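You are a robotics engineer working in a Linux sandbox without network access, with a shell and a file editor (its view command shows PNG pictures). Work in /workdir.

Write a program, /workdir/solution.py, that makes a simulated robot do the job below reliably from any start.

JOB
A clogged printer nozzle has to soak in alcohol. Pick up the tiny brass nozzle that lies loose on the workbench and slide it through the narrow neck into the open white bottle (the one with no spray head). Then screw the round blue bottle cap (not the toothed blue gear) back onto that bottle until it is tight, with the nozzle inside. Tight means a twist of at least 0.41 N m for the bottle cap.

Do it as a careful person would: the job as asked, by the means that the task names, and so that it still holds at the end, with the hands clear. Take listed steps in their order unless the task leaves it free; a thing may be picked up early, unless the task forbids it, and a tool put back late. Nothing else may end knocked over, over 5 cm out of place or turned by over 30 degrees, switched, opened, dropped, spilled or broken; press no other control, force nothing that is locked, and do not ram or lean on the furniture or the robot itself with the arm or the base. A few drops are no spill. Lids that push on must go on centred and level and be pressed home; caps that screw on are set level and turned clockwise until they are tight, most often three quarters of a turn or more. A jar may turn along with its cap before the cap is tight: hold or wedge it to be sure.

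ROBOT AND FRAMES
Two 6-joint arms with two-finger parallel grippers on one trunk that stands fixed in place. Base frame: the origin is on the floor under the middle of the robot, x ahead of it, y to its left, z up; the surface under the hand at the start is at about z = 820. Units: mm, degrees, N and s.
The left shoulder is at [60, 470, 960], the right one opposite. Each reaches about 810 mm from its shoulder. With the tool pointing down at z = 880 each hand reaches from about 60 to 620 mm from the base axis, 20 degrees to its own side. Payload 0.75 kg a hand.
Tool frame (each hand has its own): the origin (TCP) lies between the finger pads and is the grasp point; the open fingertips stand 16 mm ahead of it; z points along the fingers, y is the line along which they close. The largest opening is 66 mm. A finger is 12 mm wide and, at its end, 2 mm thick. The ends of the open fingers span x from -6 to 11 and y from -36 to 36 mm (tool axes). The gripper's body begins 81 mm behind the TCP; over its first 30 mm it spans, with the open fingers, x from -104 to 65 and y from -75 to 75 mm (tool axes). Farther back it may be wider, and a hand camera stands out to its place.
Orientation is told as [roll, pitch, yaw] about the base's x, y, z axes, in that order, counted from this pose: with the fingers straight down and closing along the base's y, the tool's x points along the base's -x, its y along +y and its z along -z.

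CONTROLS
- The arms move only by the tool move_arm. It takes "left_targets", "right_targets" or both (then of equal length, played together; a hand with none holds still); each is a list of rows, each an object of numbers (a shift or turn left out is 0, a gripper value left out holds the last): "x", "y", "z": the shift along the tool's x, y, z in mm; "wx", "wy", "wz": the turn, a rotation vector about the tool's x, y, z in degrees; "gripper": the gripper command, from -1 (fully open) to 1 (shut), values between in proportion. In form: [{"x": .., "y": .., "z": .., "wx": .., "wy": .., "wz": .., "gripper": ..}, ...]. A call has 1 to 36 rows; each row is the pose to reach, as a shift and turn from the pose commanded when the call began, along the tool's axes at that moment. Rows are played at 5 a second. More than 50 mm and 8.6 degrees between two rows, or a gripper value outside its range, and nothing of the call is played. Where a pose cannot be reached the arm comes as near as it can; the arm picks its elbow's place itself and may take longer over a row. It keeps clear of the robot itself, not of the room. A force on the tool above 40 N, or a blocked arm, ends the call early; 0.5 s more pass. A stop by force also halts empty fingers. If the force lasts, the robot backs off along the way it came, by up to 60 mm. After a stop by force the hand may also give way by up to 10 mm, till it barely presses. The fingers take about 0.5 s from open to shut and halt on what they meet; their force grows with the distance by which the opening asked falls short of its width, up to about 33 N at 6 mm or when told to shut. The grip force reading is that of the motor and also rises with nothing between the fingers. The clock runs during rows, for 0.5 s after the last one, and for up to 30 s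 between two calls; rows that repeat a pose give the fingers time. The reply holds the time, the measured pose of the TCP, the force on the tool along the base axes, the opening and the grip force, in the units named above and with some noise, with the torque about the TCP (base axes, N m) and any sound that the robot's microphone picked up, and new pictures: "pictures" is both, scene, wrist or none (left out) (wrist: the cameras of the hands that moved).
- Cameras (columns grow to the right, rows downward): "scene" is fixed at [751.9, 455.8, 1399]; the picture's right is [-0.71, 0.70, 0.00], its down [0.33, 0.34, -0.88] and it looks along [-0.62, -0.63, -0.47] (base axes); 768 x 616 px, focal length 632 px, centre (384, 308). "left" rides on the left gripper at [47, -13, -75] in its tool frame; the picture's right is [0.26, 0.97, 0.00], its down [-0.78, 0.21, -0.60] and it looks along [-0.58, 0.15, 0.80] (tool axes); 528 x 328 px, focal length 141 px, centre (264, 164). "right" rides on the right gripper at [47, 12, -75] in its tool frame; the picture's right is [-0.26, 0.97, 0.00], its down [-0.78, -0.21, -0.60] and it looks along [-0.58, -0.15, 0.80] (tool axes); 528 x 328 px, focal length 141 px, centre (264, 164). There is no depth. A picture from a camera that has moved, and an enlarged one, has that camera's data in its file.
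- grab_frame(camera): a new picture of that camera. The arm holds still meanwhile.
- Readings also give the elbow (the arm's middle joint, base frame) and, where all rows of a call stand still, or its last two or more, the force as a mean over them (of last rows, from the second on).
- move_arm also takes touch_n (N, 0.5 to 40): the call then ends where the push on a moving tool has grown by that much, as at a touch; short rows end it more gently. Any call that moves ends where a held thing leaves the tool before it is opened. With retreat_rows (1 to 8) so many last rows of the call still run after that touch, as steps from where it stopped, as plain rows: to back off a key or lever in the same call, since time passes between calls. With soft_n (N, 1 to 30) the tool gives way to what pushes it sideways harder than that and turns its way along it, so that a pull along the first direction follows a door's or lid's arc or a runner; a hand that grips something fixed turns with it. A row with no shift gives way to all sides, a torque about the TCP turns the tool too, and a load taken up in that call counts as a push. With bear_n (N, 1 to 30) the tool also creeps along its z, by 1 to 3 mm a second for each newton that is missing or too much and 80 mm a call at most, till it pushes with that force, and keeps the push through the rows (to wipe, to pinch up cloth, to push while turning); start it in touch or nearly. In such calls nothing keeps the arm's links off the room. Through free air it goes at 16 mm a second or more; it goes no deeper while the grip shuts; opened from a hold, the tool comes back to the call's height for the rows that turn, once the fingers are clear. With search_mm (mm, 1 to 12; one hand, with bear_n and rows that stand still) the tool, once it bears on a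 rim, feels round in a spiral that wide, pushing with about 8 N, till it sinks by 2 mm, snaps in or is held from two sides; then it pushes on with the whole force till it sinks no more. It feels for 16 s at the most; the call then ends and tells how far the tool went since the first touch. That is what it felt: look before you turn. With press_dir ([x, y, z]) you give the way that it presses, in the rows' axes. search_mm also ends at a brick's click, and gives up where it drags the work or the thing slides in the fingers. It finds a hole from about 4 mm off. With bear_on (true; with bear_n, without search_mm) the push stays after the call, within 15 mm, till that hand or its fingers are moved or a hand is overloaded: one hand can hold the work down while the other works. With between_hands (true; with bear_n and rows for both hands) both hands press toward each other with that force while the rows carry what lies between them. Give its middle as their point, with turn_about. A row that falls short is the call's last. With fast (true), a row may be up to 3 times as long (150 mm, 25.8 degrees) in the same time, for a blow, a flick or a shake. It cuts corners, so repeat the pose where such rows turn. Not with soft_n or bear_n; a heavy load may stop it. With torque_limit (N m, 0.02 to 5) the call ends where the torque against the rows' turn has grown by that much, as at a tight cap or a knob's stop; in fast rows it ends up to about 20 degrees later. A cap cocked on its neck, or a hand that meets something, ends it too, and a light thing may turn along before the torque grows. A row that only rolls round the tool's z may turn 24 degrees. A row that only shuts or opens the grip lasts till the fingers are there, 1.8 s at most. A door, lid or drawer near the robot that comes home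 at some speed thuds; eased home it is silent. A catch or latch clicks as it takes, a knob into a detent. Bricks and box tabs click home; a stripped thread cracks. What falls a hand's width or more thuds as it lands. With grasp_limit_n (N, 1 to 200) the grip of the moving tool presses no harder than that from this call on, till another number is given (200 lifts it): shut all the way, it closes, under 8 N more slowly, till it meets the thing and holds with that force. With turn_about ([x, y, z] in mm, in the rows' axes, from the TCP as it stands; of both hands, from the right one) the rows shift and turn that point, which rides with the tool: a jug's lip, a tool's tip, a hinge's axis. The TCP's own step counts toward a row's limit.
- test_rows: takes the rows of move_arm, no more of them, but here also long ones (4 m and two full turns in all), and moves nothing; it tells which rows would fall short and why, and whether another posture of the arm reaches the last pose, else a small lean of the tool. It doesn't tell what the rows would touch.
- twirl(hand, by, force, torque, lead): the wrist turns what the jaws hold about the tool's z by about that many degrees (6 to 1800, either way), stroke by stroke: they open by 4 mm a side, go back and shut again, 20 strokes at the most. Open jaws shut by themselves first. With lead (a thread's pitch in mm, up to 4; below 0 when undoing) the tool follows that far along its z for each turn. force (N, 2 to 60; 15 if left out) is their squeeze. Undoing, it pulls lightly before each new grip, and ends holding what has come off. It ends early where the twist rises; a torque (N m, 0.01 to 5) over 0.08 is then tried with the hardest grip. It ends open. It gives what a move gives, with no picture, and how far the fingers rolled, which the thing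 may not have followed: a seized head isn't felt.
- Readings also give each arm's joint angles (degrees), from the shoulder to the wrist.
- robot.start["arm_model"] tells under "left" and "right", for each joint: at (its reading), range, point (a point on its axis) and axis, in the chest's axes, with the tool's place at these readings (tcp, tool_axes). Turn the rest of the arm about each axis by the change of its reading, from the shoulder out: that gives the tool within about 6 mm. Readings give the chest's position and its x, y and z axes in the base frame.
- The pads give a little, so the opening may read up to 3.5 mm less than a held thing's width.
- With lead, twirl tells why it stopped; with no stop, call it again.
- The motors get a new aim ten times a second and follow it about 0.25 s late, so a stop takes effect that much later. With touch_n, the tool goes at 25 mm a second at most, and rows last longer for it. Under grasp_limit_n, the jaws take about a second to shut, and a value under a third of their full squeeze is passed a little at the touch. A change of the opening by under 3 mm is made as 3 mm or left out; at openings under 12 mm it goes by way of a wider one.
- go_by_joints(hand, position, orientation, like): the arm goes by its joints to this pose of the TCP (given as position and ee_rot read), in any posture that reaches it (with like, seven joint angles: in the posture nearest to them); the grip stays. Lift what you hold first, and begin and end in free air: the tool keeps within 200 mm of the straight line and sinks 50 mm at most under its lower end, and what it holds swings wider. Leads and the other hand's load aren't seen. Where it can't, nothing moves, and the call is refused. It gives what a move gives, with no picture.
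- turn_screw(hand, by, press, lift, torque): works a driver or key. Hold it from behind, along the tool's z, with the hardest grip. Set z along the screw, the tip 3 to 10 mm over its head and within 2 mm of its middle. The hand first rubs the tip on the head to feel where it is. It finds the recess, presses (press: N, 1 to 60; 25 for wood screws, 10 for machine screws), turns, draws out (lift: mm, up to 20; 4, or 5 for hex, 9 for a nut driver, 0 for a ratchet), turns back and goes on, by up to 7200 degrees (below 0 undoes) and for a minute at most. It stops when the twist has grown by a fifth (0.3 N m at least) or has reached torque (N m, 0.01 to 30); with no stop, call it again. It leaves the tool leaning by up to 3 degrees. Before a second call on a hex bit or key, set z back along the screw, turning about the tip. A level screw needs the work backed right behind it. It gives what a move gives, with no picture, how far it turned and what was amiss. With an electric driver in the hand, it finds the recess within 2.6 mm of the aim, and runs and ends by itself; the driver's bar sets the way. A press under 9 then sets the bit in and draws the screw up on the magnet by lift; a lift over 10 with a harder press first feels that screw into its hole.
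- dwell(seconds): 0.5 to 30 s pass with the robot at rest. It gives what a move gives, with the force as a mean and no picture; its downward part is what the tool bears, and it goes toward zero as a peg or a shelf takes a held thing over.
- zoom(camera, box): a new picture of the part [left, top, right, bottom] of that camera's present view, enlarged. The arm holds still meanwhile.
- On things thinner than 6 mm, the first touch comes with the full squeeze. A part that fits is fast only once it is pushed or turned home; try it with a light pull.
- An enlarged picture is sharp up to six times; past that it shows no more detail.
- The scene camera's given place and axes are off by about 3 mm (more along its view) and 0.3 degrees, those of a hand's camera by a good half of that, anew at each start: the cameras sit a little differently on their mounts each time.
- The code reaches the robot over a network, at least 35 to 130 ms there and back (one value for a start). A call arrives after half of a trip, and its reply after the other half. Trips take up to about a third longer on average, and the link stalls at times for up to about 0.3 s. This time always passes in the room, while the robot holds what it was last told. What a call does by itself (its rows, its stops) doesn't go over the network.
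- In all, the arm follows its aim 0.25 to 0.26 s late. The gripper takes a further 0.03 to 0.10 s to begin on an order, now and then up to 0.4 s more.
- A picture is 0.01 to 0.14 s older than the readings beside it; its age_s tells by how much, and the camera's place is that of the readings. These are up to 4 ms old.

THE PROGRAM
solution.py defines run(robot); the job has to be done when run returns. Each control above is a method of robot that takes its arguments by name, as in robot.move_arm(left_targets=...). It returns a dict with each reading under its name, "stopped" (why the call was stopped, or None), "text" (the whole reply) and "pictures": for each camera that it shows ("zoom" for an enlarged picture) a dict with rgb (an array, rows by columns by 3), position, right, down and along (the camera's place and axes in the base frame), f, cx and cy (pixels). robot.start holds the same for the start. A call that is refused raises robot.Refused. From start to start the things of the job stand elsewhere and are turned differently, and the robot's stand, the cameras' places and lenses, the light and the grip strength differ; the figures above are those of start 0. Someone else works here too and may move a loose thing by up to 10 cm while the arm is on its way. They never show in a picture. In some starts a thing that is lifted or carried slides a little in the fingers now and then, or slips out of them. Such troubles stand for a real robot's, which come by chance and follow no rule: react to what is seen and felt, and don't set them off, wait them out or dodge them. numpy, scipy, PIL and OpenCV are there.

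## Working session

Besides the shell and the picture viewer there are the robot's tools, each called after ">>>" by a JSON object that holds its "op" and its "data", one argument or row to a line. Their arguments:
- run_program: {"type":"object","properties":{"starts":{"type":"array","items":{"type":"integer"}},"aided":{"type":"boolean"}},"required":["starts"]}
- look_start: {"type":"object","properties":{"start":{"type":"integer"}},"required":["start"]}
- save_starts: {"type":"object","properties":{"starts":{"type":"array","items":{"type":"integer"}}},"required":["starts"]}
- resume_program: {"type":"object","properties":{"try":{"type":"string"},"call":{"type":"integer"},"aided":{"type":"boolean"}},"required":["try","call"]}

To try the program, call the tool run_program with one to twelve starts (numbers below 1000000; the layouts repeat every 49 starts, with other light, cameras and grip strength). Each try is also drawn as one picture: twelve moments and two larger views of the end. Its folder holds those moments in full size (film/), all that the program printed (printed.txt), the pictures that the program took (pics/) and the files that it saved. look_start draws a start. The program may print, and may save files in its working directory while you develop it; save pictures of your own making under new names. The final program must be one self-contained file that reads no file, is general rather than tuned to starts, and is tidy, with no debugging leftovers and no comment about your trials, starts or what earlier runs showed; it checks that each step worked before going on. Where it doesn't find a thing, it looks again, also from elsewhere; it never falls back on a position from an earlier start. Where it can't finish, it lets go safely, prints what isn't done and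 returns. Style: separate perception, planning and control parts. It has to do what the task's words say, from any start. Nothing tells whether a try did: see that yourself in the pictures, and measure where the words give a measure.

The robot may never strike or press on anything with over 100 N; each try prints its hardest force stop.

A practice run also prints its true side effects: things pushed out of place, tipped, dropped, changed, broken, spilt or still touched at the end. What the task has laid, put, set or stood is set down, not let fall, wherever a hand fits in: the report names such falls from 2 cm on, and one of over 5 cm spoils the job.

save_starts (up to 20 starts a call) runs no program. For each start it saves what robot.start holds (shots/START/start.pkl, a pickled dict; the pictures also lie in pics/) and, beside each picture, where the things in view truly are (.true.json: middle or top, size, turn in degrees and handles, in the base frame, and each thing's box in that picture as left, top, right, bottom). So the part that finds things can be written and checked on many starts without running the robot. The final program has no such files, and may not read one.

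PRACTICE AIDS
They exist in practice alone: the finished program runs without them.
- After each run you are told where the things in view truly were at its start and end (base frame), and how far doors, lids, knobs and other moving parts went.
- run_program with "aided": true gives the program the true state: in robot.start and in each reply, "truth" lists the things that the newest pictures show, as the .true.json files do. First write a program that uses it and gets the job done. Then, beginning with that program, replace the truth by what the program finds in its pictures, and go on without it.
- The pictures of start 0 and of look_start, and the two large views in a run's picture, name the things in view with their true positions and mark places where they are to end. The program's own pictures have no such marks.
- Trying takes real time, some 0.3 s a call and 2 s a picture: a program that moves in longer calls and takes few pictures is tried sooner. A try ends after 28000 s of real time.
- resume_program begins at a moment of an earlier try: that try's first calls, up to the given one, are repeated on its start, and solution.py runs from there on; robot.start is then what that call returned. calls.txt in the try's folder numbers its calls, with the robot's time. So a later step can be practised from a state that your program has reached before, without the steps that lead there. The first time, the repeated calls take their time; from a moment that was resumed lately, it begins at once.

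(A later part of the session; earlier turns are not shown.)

View /workdir/dev/m1.png

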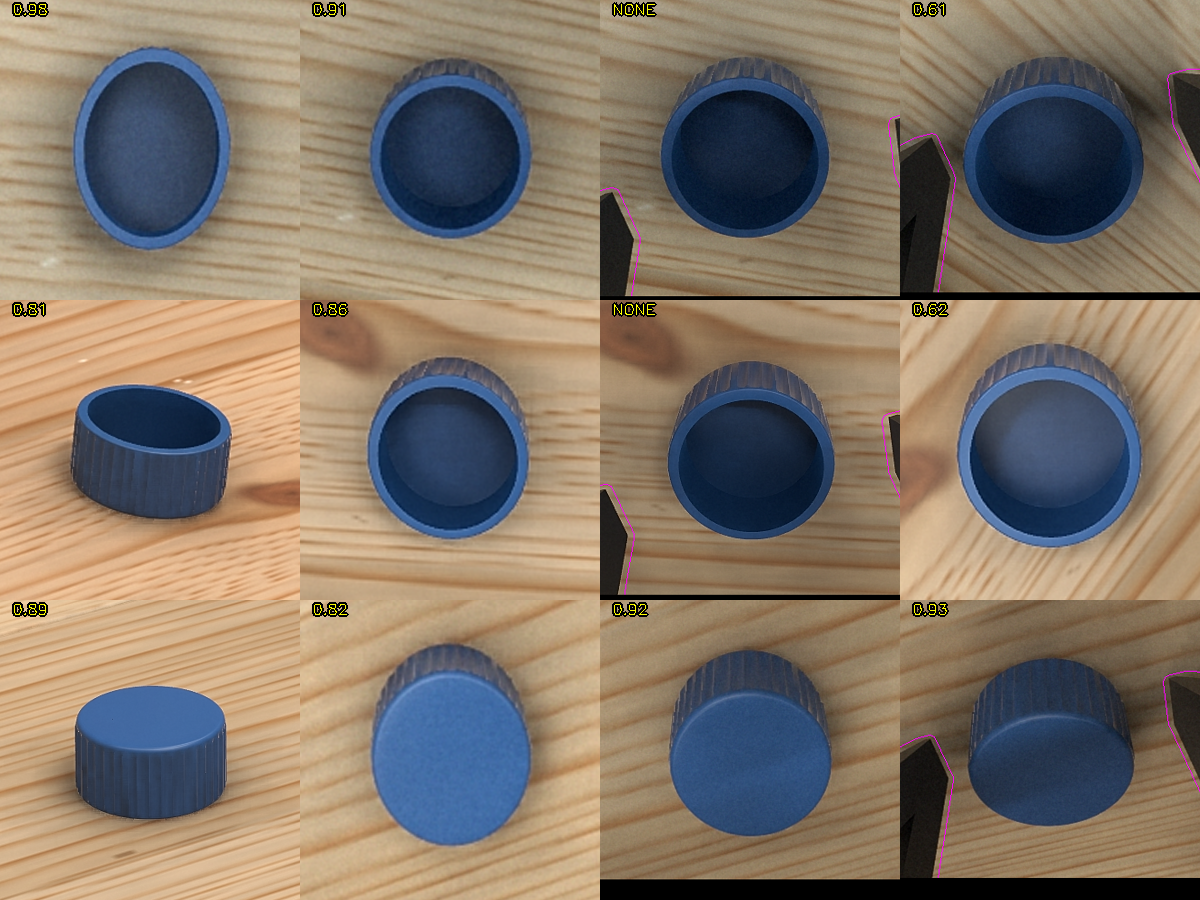

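```bash
cd /workdir/dev && wc -l src/*.py && cat src/0_head.py && sed -n 1,420p src/1_perception.py
```

```text
  137 src/0_head.py
  634 src/1_perception.py
  291 src/2_planning.py
  245 src/3_control.py
  619 src/4_job.py
 1926 total
"""Put the brass nozzle into the alcohol bottle and screw the blue cap on tight.

The file has four parts: perception (pictures to poses), planning (postures and places),
control (moving the soft arms precisely) and the job itself. Units are mm, degrees and N.
"""
from dataclasses import dataclass, replace
from functools import partial
from itertools import islice, product

import cv2
import numpy as np
from scipy import ndimage
from scipy.optimize import least_squares
from scipy.spatial.transform import Rotation

UP = np.array([0.0, 0.0, 1.0])
BENCH_Z = 820.0
WORK_AREA = np.array([[190.0, -520.0], [760.0, 620.0]])

# Outlines of the things as (height, radius), from the foot up.
BOTTLE_PROFILE = np.array([(0, 30), (4, 33), (40, 33.3), (100, 33.3), (120, 33.1), (124, 32.7), (128, 31.4),
                           (132, 29.2), (135, 27.1), (155, 13.7), (158, 13), (178, 13)])
CAP_PROFILE = np.array([(0, 16), (15, 16), (16, 15)])
NOZZLE_PROFILE = np.array([(0, 3), (14.5, 3), (14.5, 4.6), (18, 4.6), (18, 3.2), (21, 0.6)])
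BOTTLE_HEIGHT, BOTTLE_RADIUS, NECK_RADIUS, MOUTH_RADIUS = 178.0, 33.3, 13.0, 11.6
RING_HEIGHT, RING_RADIUS = 161.0, 16.0
BAND_BOTTOM, BAND_TOP = 92.8, 107.3
CAP_HEIGHT, CAP_RADIUS = 16.0, 16.0
CAP_SEAT_DEPTH, CAP_TIGHT_DEPTH, THREAD_PITCH = 9.5, 12.3, 4.0
NOZZLE_MIDDLE, NOZZLE_LYING = 11.0, 3.7

# A finger's corners (tool axes, y counted outward from its pad): the tip first, then the root.
FINGER = np.array([(7, 0, 16), (-2.6, 0, 16), (7, 3.1, 16), (-2.6, 3.1, 16),
                   (18.6, 5.6, -40), (-22.7, 5.6, -40), (18.6, 26.5, -40), (-22.7, 26.5, -40)])
FULL_OPENING = 66.0


class StepFailed(Exception):
    """A step of the job did not work out."""


def unit(vectors):
    vectors = np.asarray(vectors, float)
    return vectors / np.maximum(np.linalg.norm(vectors, axis=-1, keepdims=True), 1e-9)


def length(vector):
    return float(np.linalg.norm(vector))


def level(vector):
    """The horizontal part of a vector."""
    return np.asarray(vector, float) * [1, 1, 0]


def turn(rotation_vector):
    return Rotation.from_rotvec(np.asarray(rotation_vector, float), degrees=True).as_matrix()


def turn_of(matrix):
    return Rotation.from_matrix(matrix).as_rotvec(degrees=True)


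def azimuth_of(vector):
    return float(np.degrees(np.arctan2(vector[1], vector[0])))


def angle_between(a, b):
    return float(np.degrees(np.arccos(np.clip(unit(a) @ unit(b), -1, 1))))


def swing(source, target):
    """The smallest turn that takes one direction into another."""
    return turn(unit(np.cross(source, target)) * angle_between(source, target))


def ramp(values, low, high):
    return np.clip((values - low) / (high - low), 0, 1)


@dataclass(frozen=True)
class Pose:
    """Where a round thing is: the middle of its foot, its axis, and how well that fitted."""
    foot: np.ndarray
    axis: np.ndarray
    quality: float = 0.0

    def at(self, height):
        return self.foot + height * self.axis

    @property
    def upright(self):
        return self.axis[2] > 0.7

    @property
    def frame(self):
        return swing(UP, self.axis)


@dataclass(frozen=True)
class Tool:
    """Where a hand is: its TCP, and its axes as the columns of a rotation."""
    position: np.ndarray
    rotation: np.ndarray

    @staticmethod
    def placing(local, point, rotation):
        """The pose that brings a point of the hand to a point in the room."""
        return Tool(point - rotation @ local, rotation)

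    def point(self, local):
        return self.position + np.asarray(local, float) @ self.rotation.T

    def local(self, points):
        return (np.asarray(points, float) - self.position) @ self.rotation

    def shifted(self, shift):
        return Tool(self.position + shift, self.rotation)

    def held(self, pose):
        """A thing's pose in the tool frame."""
        return Pose(self.local(pose.foot), pose.axis @ self.rotation, pose.quality)

    def holding(self, held):
        """The pose in the room of a thing whose pose in the tool frame is known."""
        return Pose(self.point(held.foot), self.rotation @ held.axis, held.quality)

    def step_to(self, other):
        """The shift and turn, along this pose's axes, that lead to another pose."""
        return self.local(other.position), turn_of(self.rotation.T @ other.rotation)


def finger_corners(opening, side):
    """The corners of one finger in the tool frame; side is its sign along y."""
    return (FINGER + [0, opening / 2, 0]) * [1, side, 1]


# ======================================================================================
# Perception
# ======================================================================================

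WOOD_TONE = np.array([0.36, 0.22, -0.2])
MAP_AREA, MAP_SPACING = np.array([[150.0, -400.0], [650.0, 400.0]]), 6.0
BLUE_EDGE, CAP_EDGE, WHITE_EDGE, MOUTH_EDGE, SHADE_EDGE, BRASS_EDGE, FINGER_EDGE = range(7)


def raw_tones(rgb):
    """Warmth log(R/B), yellowness log(G/B) and log brightness, damped in the dark."""
    red, green, blue = np.moveaxis(np.log(rgb + 8.0), -1, 0)
    return np.stack([red - blue, green - blue, (red + green + blue) / 3], axis=-1)


def blueness(tones):
    return ramp(tones[..., 0], -0.15, -0.45)


def brassiness(tones):
    warmth, yellow = tones[..., 0], tones[..., 1]
    return ramp(yellow, 0.45, 0.8) * ramp(warmth - yellow, -0.05, 0.05) * ramp(2 * yellow - warmth, 0.1, 0.3)


def woodiness(tones):
    warmth, yellow, shade = np.moveaxis(tones, -1, 0)
    return (warmth > 0.2) & (warmth < 0.95) & (yellow < 0.6) & (warmth - yellow > -0.05) & (shade > -1.1)


def grid_on_bench(area, spacing):
    x, y = np.meshgrid(*(np.arange(low, high, spacing) for low, high in area.T))
    return np.column_stack([x.ravel(), y.ravel(), np.full(x.size, BENCH_Z)])


def sample(image, pixels):
    """Bilinear samples of an image at a two-dimensional array of pixels."""
    pixels = np.clip(pixels, -10, 10000).astype(np.float32)
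    return cv2.remap(image, pixels[..., 0], pixels[..., 1], cv2.INTER_LINEAR, borderMode=cv2.BORDER_REPLICATE)


class Lens:
    """A pinhole camera: its place, its axes as rows (right, down, along) and its pixel grid."""

    def __init__(self, eye, axes, focal, centre, size):
        self.eye, self.axes, self.focal, self.centre, self.size = eye, axes, focal, centre, size

    def project(self, points):
        local = (np.asarray(points, float) - self.eye) @ self.axes.T
        return self.centre + self.focal * local[..., :2] / np.maximum(local[..., 2:], 1e-3)

    def scale(self, points):
        """Pixels per mm at these points."""
        return self.focal / np.maximum((np.asarray(points, float) - self.eye) @ self.axes[2], 1e-3)

    def ray(self, pixel):
        return unit(np.append((np.asarray(pixel, float) - self.centre) / self.focal, 1) @ self.axes)

    def on_level(self, pixel, z):
        """Where a pixel's ray meets a height; None if it does not go down to it."""
        ray = self.ray(pixel)
        return self.eye + ray * (z - self.eye[2]) / ray[2] if ray[2] < -0.05 else None

    def inside(self, pixels, margin=0):
        return np.all((pixels >= margin) & (pixels <= self.size - 1 - margin), axis=-1)

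    def cover(self, points):
        """The mask of pixels that the convex hull of some points covers."""
        pixels = np.clip(self.project(points), -8000, 8000)
        mask = np.zeros(self.size[::-1], np.uint8)
        cv2.fillConvexPoly(mask, cv2.convexHull((pixels * 16).astype(np.int32)), 1, shift=4)
        return mask > 0


class Picture(Lens):
    """A camera picture. Its tones are free of the camera's cast; hidden marks what is in the way."""

    def __init__(self, data, cast=None, lens=None):
        self.rgb = np.asarray(data["rgb"], np.float32)
        eye = lens.eye if lens else np.asarray(data["position"], float)
        axes = lens.axes if lens else unit([data["right"], data["down"], data["along"]])
        centre = np.array([data["cx"], data["cy"]], float) - 0.5
        super().__init__(eye, axes, float(data["f"]), centre, np.array(self.rgb.shape[1::-1]))
        self.cast = self.cast_on_bench() if cast is None else cast
        self.hidden = np.zeros(self.rgb.shape[:2], bool)

    def cast_on_bench(self):
        """The camera's colour cast and brightness, judged by how the wooden bench looks in it."""
        pixels = self.project(grid_on_bench(np.array([[330.0, -450.0], [600.0, 450.0]]), 5.0))
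        columns, rows = pixels[self.inside(pixels)].astype(int).T
        tones = raw_tones(self.rgb[rows, columns])
        wood = tones[(tones[:, 0] > 0.1) & (tones[:, 2] > 4.5)]
        return np.median(wood, axis=0) - WOOD_TONE if len(wood) > 100 else np.array([0, 0, 5.4])

    def blurred(self, sigma):
        return cv2.GaussianBlur(self.rgb, (0, 0), max(sigma, 0.5))

    def tones(self, rgb=None):
        return (raw_tones(self.blurred(0.7) if rgb is None else rgb) - self.cast).astype(np.float32)

    def shows(self, pixels, margin=0):
        columns, rows = np.moveaxis(np.clip(pixels, 0, self.size - 1).round().astype(int), -1, 0)
        return self.inside(pixels, margin) & ~self.hidden[rows, columns]

    def hide_fingers(self, tool, opening, margin):
        for side in (-1, 1):
            tip, root = np.split(finger_corners(opening, side), 2)
            back = root + (root - tip) * 0.3 + [0, side * 8, 0] * np.array([[0], [0], [1], [1]])
            self.hide(tool.point(np.vstack([tip, root, back])), margin * self.scale(tool.position))

    def hide(self, points, margin):
        free = (~self.cover(points)).astype(np.uint8)
        self.hidden |= cv2.distanceTransform(free, cv2.DIST_L2, 3) <= margin


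def rings(profile, count):
    """Evenly spaced points around each (height, radius) of a profile."""
    angles = np.linspace(0, 2 * np.pi, count, endpoint=False)
    return np.vstack([np.column_stack([radius * np.cos(angles), radius * np.sin(angles), np.full(count, height)])
                      for height, radius in profile])


def hull_of(pose, profile, margin=0.0):
    """Points on the surface of a body of revolution, grown by a margin."""
    heights = profile[:, 0] + margin * np.sign(profile[:, 0] - profile[:, 0].mean())
    return pose.foot + rings(zip(heights, profile[:, 1] + margin), 36) @ pose.frame.T


# ---- Edges that a round thing shows to an eye, in the thing's own frame ----

def edges_of(points, normals, kind, keep=True):
    """Rows of point, outward normal (across the line of sight) and kind of edge."""
    rows = np.column_stack([points, unit(normals), np.full(len(points), kind)])
    return rows[np.broadcast_to(keep, len(rows))]


def circle_edges(eye, height, radius, outward, kind, count, facing=-1.0, tube=0.0):
    """A circle's edges; outward is the (radial, axial) way from the colour named by kind."""
    angles = np.linspace(0, 2 * np.pi, count, endpoint=False)
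    radial = np.column_stack([np.cos(angles), np.sin(angles), np.zeros(count)])
    points = radial * radius + UP * height
    sight = unit(eye - points)
    normals = unit(np.cross(np.cross(UP, radial), sight))
    side = np.sum(normals * (outward[0] * radial + outward[1] * UP), axis=1)
    normals *= np.sign(side)[:, None]
    keep = (np.abs(side) > 0.1) & (np.sum(radial * sight, axis=1) > facing)
    return edges_of(points + tube * normals, normals, kind, keep)


def side_edges(eye, profile, spacing, kind):
    """The two side outlines of a body of revolution, evenly spaced as the eye sees them."""
    heights = np.linspace(profile[0, 0], profile[-1, 0], 1500)
    radii = np.interp(heights, *profile.T)
    slopes = ndimage.gaussian_filter1d(np.gradient(radii, heights), 8)
    cosines = (radii + slopes * (eye[2] - heights)) / max(length(eye[:2]), 1e-3)
    parts = []
    for sign in (-1, 1):
        angles = np.arctan2(eye[1], eye[0]) + sign * np.arccos(np.clip(cosines, -1, 1))
        radial = np.column_stack([np.cos(angles), np.sin(angles), np.zeros(len(angles))])
        points = radial * radii[:, None] + np.outer(heights, UP)
        run = np.cumsum(np.linalg.norm(np.diff(unit(points - eye), axis=0), axis=1)) * length(points[-1] - eye)
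        chosen = np.flatnonzero(np.diff(np.floor(run / spacing + 0.5), prepend=0))
        parts.append(edges_of(points[chosen], (radial - np.outer(slopes, UP))[chosen], kind, np.abs(cosines[chosen]) < 1))
    return np.vstack(parts)


def in_sight(points, eye, profile):
    """Which points a body of revolution does not hide from the eye."""
    probes = points[:, None] + np.geomspace(1.5, 200, 30)[:, None] * unit(eye - points)[:, None]
    radii = np.interp(probes[..., 2], *profile.T, left=0, right=0)
    return ~(np.hypot(probes[..., 0], probes[..., 1]) < radii - 0.3).any(axis=1)


def bottle_edges(eye):
    sides = side_edges(eye, BOTTLE_PROFILE, 2.5, WHITE_EDGE)
    on_band = np.abs(sides[:, 2] - (BAND_TOP + BAND_BOTTOM) / 2) < (BAND_TOP - BAND_BOTTOM) / 2 + 2
    ring_count = 90 if eye[2] > RING_HEIGHT else 30
    parts = [circle_edges(eye, RING_HEIGHT, RING_RADIUS - 1, (1, 0), BLUE_EDGE, ring_count, tube=1.0),
             circle_edges(eye, BAND_TOP, BOTTLE_RADIUS, (0, 1), BLUE_EDGE, 48, facing=0.15),
             circle_edges(eye, BAND_BOTTOM, BOTTLE_RADIUS, (0, -1), BLUE_EDGE, 48, facing=0.15),
             sides[~on_band & (np.abs(sides[:, 2] - RING_HEIGHT) > 4)]]
    if eye[2] - BOTTLE_HEIGHT > 0.15 * length(eye[:2]):
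        parts.append(circle_edges(eye, BOTTLE_HEIGHT, MOUTH_RADIUS, (1, 0), MOUTH_EDGE, 60))
    edges = np.vstack(parts)
    return edges[in_sight(edges[:, :3], eye, BOTTLE_PROFILE)]


def cap_edges(eye):
    """The cap's glossy side mirrors its surroundings, so any edge may be one of the side's."""
    rim = CAP_HEIGHT - 1
    side = [side_edges(eye, CAP_PROFILE[:2], 1.5, CAP_EDGE), circle_edges(eye, 0, CAP_RADIUS, (0, -1), CAP_EDGE, 72, 0.03)]
    if eye[2] < rim:
        return np.vstack([*side, circle_edges(eye, rim, CAP_RADIUS - 1, (0, 1), CAP_EDGE, 72, 0.03, tube=1.0)])
    top = circle_edges(eye, rim, CAP_RADIUS - 1, (1, 0), BLUE_EDGE, 72, tube=1.0)
    return np.vstack([*side, top[top[:, :2] @ eye[:2] < CAP_RADIUS ** 2],
                      circle_edges(eye, rim, CAP_RADIUS, (1, 0), SHADE_EDGE, 60, 0.15)])


def held_cap_edges(eye):
    """Away from the bench, the top may also stand against something dark or blue."""
    edges = cap_edges(eye)
    edges[edges[:, 6] == BLUE_EDGE, 6] = CAP_EDGE
    return edges


def capped_bottle_edges(depth, eye):
    seat = (BOTTLE_HEIGHT - depth) * UP
    body, cap = bottle_edges(eye), held_cap_edges(eye - seat)
    body = body[(body[:, 2] < seat[2]) & in_sight(body[:, :3] - seat, eye - seat, CAP_PROFILE)]
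    cap[:, :3] += seat
    return np.vstack([body, cap[in_sight(cap[:, :3], eye, BOTTLE_PROFILE)]])


OPEN_BOTTLE = (bottle_edges,)
CAPPED_BOTTLE = tuple(partial(capped_bottle_edges, depth) for depth in np.linspace(CAP_TIGHT_DEPTH, CAP_SEAT_DEPTH, 3))


# ---- Fitting a pose to the edges in a picture ----

def edge_likeness(kind, inner, outer):
    """How well the tones on both sides of candidate edges suit a kind of edge, 0 to 1."""
    warmer, yellower, brighter = np.moveaxis(outer - inner, -1, 0)
    warmth, yellow, shade = np.moveaxis(inner, -1, 0)
    if kind == BLUE_EDGE:
        return ramp(warmer, 0.08, 0.35) * ramp(warmth, 0.25, 0.0)
    if kind == CAP_EDGE:
        return np.maximum(edge_likeness(BLUE_EDGE, inner, outer), 0.5 * ramp(np.abs(warmer) + np.abs(brighter), 0.05, 0.2))
    if kind == WHITE_EDGE:
        white = ramp(warmth, 0.45, 0.3) * ramp(warmth, -0.35, -0.2) * ramp(shade, -1.3, -0.9)
        return ramp(np.abs(warmer) + 0.5 * np.abs(brighter), 0.04, 0.16) * white
    if kind == MOUTH_EDGE:
        return ramp(brighter, 0.04, 0.25) * ramp(np.abs(outer[..., 0] - 0.05), 0.35, 0.2) * (1 - blueness(inner))
    if kind == SHADE_EDGE:
        return ramp(-brighter, 0.03, 0.15) * blueness(inner) * ramp(outer[..., 0], 0.0, -0.2)
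    if kind == BRASS_EDGE:
        return ramp(-yellower, 0.1, 0.35) * ramp(yellow, 0.35, 0.55)
    return ramp(brighter, 0.15, 0.5) * ramp(shade, -0.6, -0.9)


def likenesses(kinds, inner, outer):
    """Edge likeness for rows of candidates, each row with its own kind of edge."""
    result = np.zeros(inner.shape[:-1])
    for kind in np.unique(kinds):
        result[kinds == kind] = edge_likeness(kind, inner[kinds == kind], outer[kinds == kind])
    return result


def measure_edges(picture, pixels, directions, kinds, reach):
    """Search along each direction for the edge; gives its offset in pixels and a weight."""
    step = max(0.5, reach / 14)
    gap = int(round(max(1.5 / step, 0.25 * reach / step, 2)))
    offsets = np.arange(-int(reach / step) - gap - 1, int(reach / step) + gap + 2) * step
    colours = sample(picture.blurred(max(0.7, 0.7 * step)), pixels[:, None] + offsets[:, None] * directions[:, None])
    tones = picture.tones(colours)
    slope = np.linalg.norm(colours[:, 2:] - colours[:, :-2], axis=-1)[:, gap - 1:1 - gap]
    likely = likenesses(kinds, tones[:, :-2 * gap], tones[:, 2 * gap:])[:, 1:-1]
    offsets = offsets[gap + 1:-gap - 1]
    left, middle, right = slope[:, :-2], slope[:, 1:-1], slope[:, 2:]
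    peaks = (middle >= left) & (middle > right) & (middle > 2.0)
    scores = peaks * likely * np.sqrt(middle) * np.exp(-(offsets / reach) ** 2)
    best = np.arange(len(pixels)), scores.argmax(axis=1)
    curvature = np.minimum(left[best] - 2 * middle[best] + right[best], -1e-6)
    found = offsets[best[1]] + step * np.clip(0.5 * (left[best] - right[best]) / curvature, -1, 1)
    return found, likely[best] * (scores[best] > 0)


def placed_edges(eye, model, pose):
    """A model's edges at a pose: their points, normals and kinds."""
    frame = pose.frame
    edges = model((eye - pose.foot) @ frame)
    return pose.foot + edges[:, :3] @ frame.T, edges[:, 3:6] @ frame.T, edges[:, 6].astype(int)


def across_picture(picture, points, normals):
    """For each edge, the way across it in the picture, and the pixels it moves per mm."""
    sight = unit(points - picture.eye)
    along = picture.project(points + np.cross(normals, sight)) - picture.project(points)
    moved = picture.project(points + normals) - picture.project(points)
    directions = unit(along[:, ::-1] * [1, -1])
    gains = np.sum(moved * directions, axis=1)
    return directions * np.sign(gains)[:, None], np.abs(gains)


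def align_edges(picture, points, normals, kinds, width, levers, belief, drift):
    """One robust least-squares step that moves edges onto those of the picture.

    Levers tell how far each edge moves along its normal per unit of each unknown. Gives the
    change of the unknowns and, for each edge, whether it was found in place.
    """
    directions, gains = across_picture(picture, points, normals)
    found, weights = measure_edges(picture, picture.project(points), directions, kinds, width)
    jacobian = levers * gains[:, None]
    change = np.zeros(levers.shape[1])
    for spread in (0.7 * width, 0.4 * width, 0.25 * width, 0.25 * width):
        misses = found - jacobian @ change
        rows = np.sqrt(weights) / (1 + (misses / spread) ** 2) / width
        change = np.linalg.lstsq(np.vstack([jacobian * rows[:, None], belief]),
                                 np.r_[found * rows, -belief @ drift], rcond=None)[0]
    return change, (weights > 0.3) & (np.abs(found - jacobian @ change) < 0.5 * width)


def search_widths(reach, scale):
    """Search widths in pixels, narrowing from a reach in mm."""
    finest = max(2.0, 0.6 * scale)
    return np.r_[np.geomspace(max(reach * scale, finest), finest, 8), finest, finest]


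def fit_pose(picture, model, guess, pivot, reach, lean=4.0, depth=30.0, height=30.0):
    """Refine a pose until the model's edges lie on those of the picture.

    The search starts reach mm wide. Lean (degrees), depth (along the line of sight) and height
    tell how far the guess may be off, for the point at the pivot height. The result's quality is
    the share of the edges in view that were found in place.
    """
    pose = guess
    belief = np.zeros((8, 6))
    belief[:3, :3], belief[3:6, 3:] = np.eye(3) / 50, np.eye(3) / lean
    belief[6, :3], belief[7, :3] = unit(guess.at(pivot) - picture.eye) / depth, UP / height
    for width in search_widths(reach, float(picture.scale(guess.at(pivot)))):
        points, normals, kinds = placed_edges(picture.eye, model, pose)
        shown = picture.shows(picture.project(points), 3)
        if shown.sum() < 10:
            return replace(pose, quality=0.0)
        points, normals, kinds = points[shown], normals[shown], kinds[shown]
        levers = np.hstack([normals, np.radians(np.cross(points - pose.at(pivot), normals))])
        drift = np.r_[pose.at(pivot) - guess.at(pivot), turn_of(swing(guess.axis, pose.axis))]
        change, in_place = align_edges(picture, points, normals, kinds, width, levers, belief, drift)
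        axis = turn(change[3:]) @ pose.axis
        quality = in_place.sum() / max(len(points), 0.3 * len(shown), 25)
        pose = Pose(pose.at(pivot) + change[:3] - pivot * axis, axis, float(quality))
    return pose


def best_fit(poses):
    return max(poses, key=lambda pose: pose.quality, default=None)


def match_scores(picture, tones, model, pose, shifts, gap):
    """How well the model's edges show at each shift of a pose, 0 to 1."""
    points, normals, kinds = (part[::2] for part in placed_edges(picture.eye, model, pose))
    directions = across_picture(picture, points, normals)[0][:, None]
    pixels = picture.project(points[:, None] + shifts)
    shown = picture.shows(pixels)
    inner, outer = sample(tones, pixels - gap * directions), sample(tones, pixels + gap * directions)
    matches = likenesses(kinds, inner, outer) * shown
    groups = [kinds == WHITE_EDGE, kinds != WHITE_EDGE]
    shares = [matches[group].sum(axis=0) / np.maximum(shown[group].sum(axis=0), 0.4 * group.sum())
              for group in groups if group.any()]
    return np.prod(np.add(shares, 0.05), axis=0) ** (1 / len(shares)) - 0.05


def peaks_of(places, scores, apart, least):
    """The best-scoring places that lie well apart, best first."""
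    scores = scores.copy()
    while len(scores) and scores.max() > least:
        best = places[scores.argmax()]
        scores[np.linalg.norm(places - best, axis=1) < apart] = 0
        yield best


# ---- Fitting the nozzle to the outline of a brass patch ----

NOZZLE_PARTS = [rings(NOZZLE_PROFILE[first:first + 2], count) for first, count in ((0, 20), (2, 6), (4, 12))]


def morphed(mask, operation, radius):
    disc = cv2.getStructuringElement(cv2.MORPH_ELLIPSE, [2 * int(radius) + 1] * 2)
    return cv2.morphologyEx(mask.astype(np.uint8), operation, disc) > 0


def brass_masks(picture, scale):
    """The brass in a picture of about so many pixels per mm: with what may be its burnt-out glints, and without."""
    red, green, blue = np.moveaxis(picture.blurred(0.7), -1, 0)
    brass = morphed(brassiness(picture.tones()) > 0.2, cv2.MORPH_OPEN, 0.25 * scale)
    glint = (green > 228) & (np.abs(red - green) < 14) & (green - blue > 25)
    glint &= ~morphed(glint, cv2.MORPH_OPEN, 3 * scale + 1) & morphed(brass, cv2.MORPH_DILATE, 3 * scale)
    masks = [brass | glint, brass] if (glint & ~brass).any() else [brass]
    return [morphed(mask, cv2.MORPH_CLOSE, 0.8 * scale) for mask in masks]


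def outline_of(picture, blob, scale):
    """Points along the border of a brass patch, each set on the sharpest edge near by."""
    patch = np.zeros(picture.hidden.shape, bool)
    patch[blob[:, 1], blob[:, 0]] = True
    smooth = cv2.GaussianBlur(ndimage.binary_fill_holes(patch).astype(np.float32), (0, 0), max(0.15 * scale, 0.6))
    border = max(cv2.findContours((smooth > 0.5).astype(np.uint8), cv2.RETR_EXTERNAL, cv2.CHAIN_APPROX_NONE)[0], key=len)
    border = border[::len(border) // 100 + 1, 0]
    outward = -unit(np.stack(np.gradient(smooth)[::-1], -1)[border[:, 1], border[:, 0]])
    found, weights = measure_edges(picture, border + 0.5 * outward, outward, np.full(len(border), BRASS_EDGE), 2.5)
    return border + outward * (0.5 + found * (weights > 0.3))[:, None]


def brass_outlines(picture, middle):
    """The outlines that the brass patch at a place may have."""
    scale = float(picture.scale(middle))
    distances = np.linalg.norm(np.indices(picture.size).T - picture.project(middle), axis=-1) / scale
    for mask in brass_masks(picture, scale):
        blob = max(blobs(mask & (distances < 22), 20 * scale ** 2), default=None,
                   key=lambda blob: (distances[blob[:, 1], blob[:, 0]] < 7).sum())
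        if blob is not None and picture.inside(blob, 1).all():
            yield outline_of(picture, blob, scale)


def outside_by(pixels, corners):
    """How far each pixel lies outside the convex hull of some corners; below 0 inside."""
    hull = corners[cv2.convexHull(corners.astype(np.float32), returnPoints=False).ravel()]
    normals = unit((np.roll(hull, -1, axis=0) - hull)[:, ::-1] * [1, -1])
    return (pixels @ normals.T - np.sum(hull * normals, axis=1)).max(axis=1)


def fit_outline(picture, outline, guess, lean, depth):
    """The nozzle's pose for an outline. Lean (degrees) and depth tell how far the guess may be off."""
    middle = guess.at(NOZZLE_MIDDLE)
    sight, tolerance = unit(middle - picture.eye), max(0.8, 0.15 * float(picture.scale(middle)))

    def placed(unknowns):
        frame = guess.frame @ turn([*unknowns[3:5], 0]) @ turn([0, 0, unknowns[5]])
        return middle + unknowns[:3] - NOZZLE_MIDDLE * frame[:, 2], frame

    def residuals(unknowns):
        foot, frame = placed(unknowns)
```

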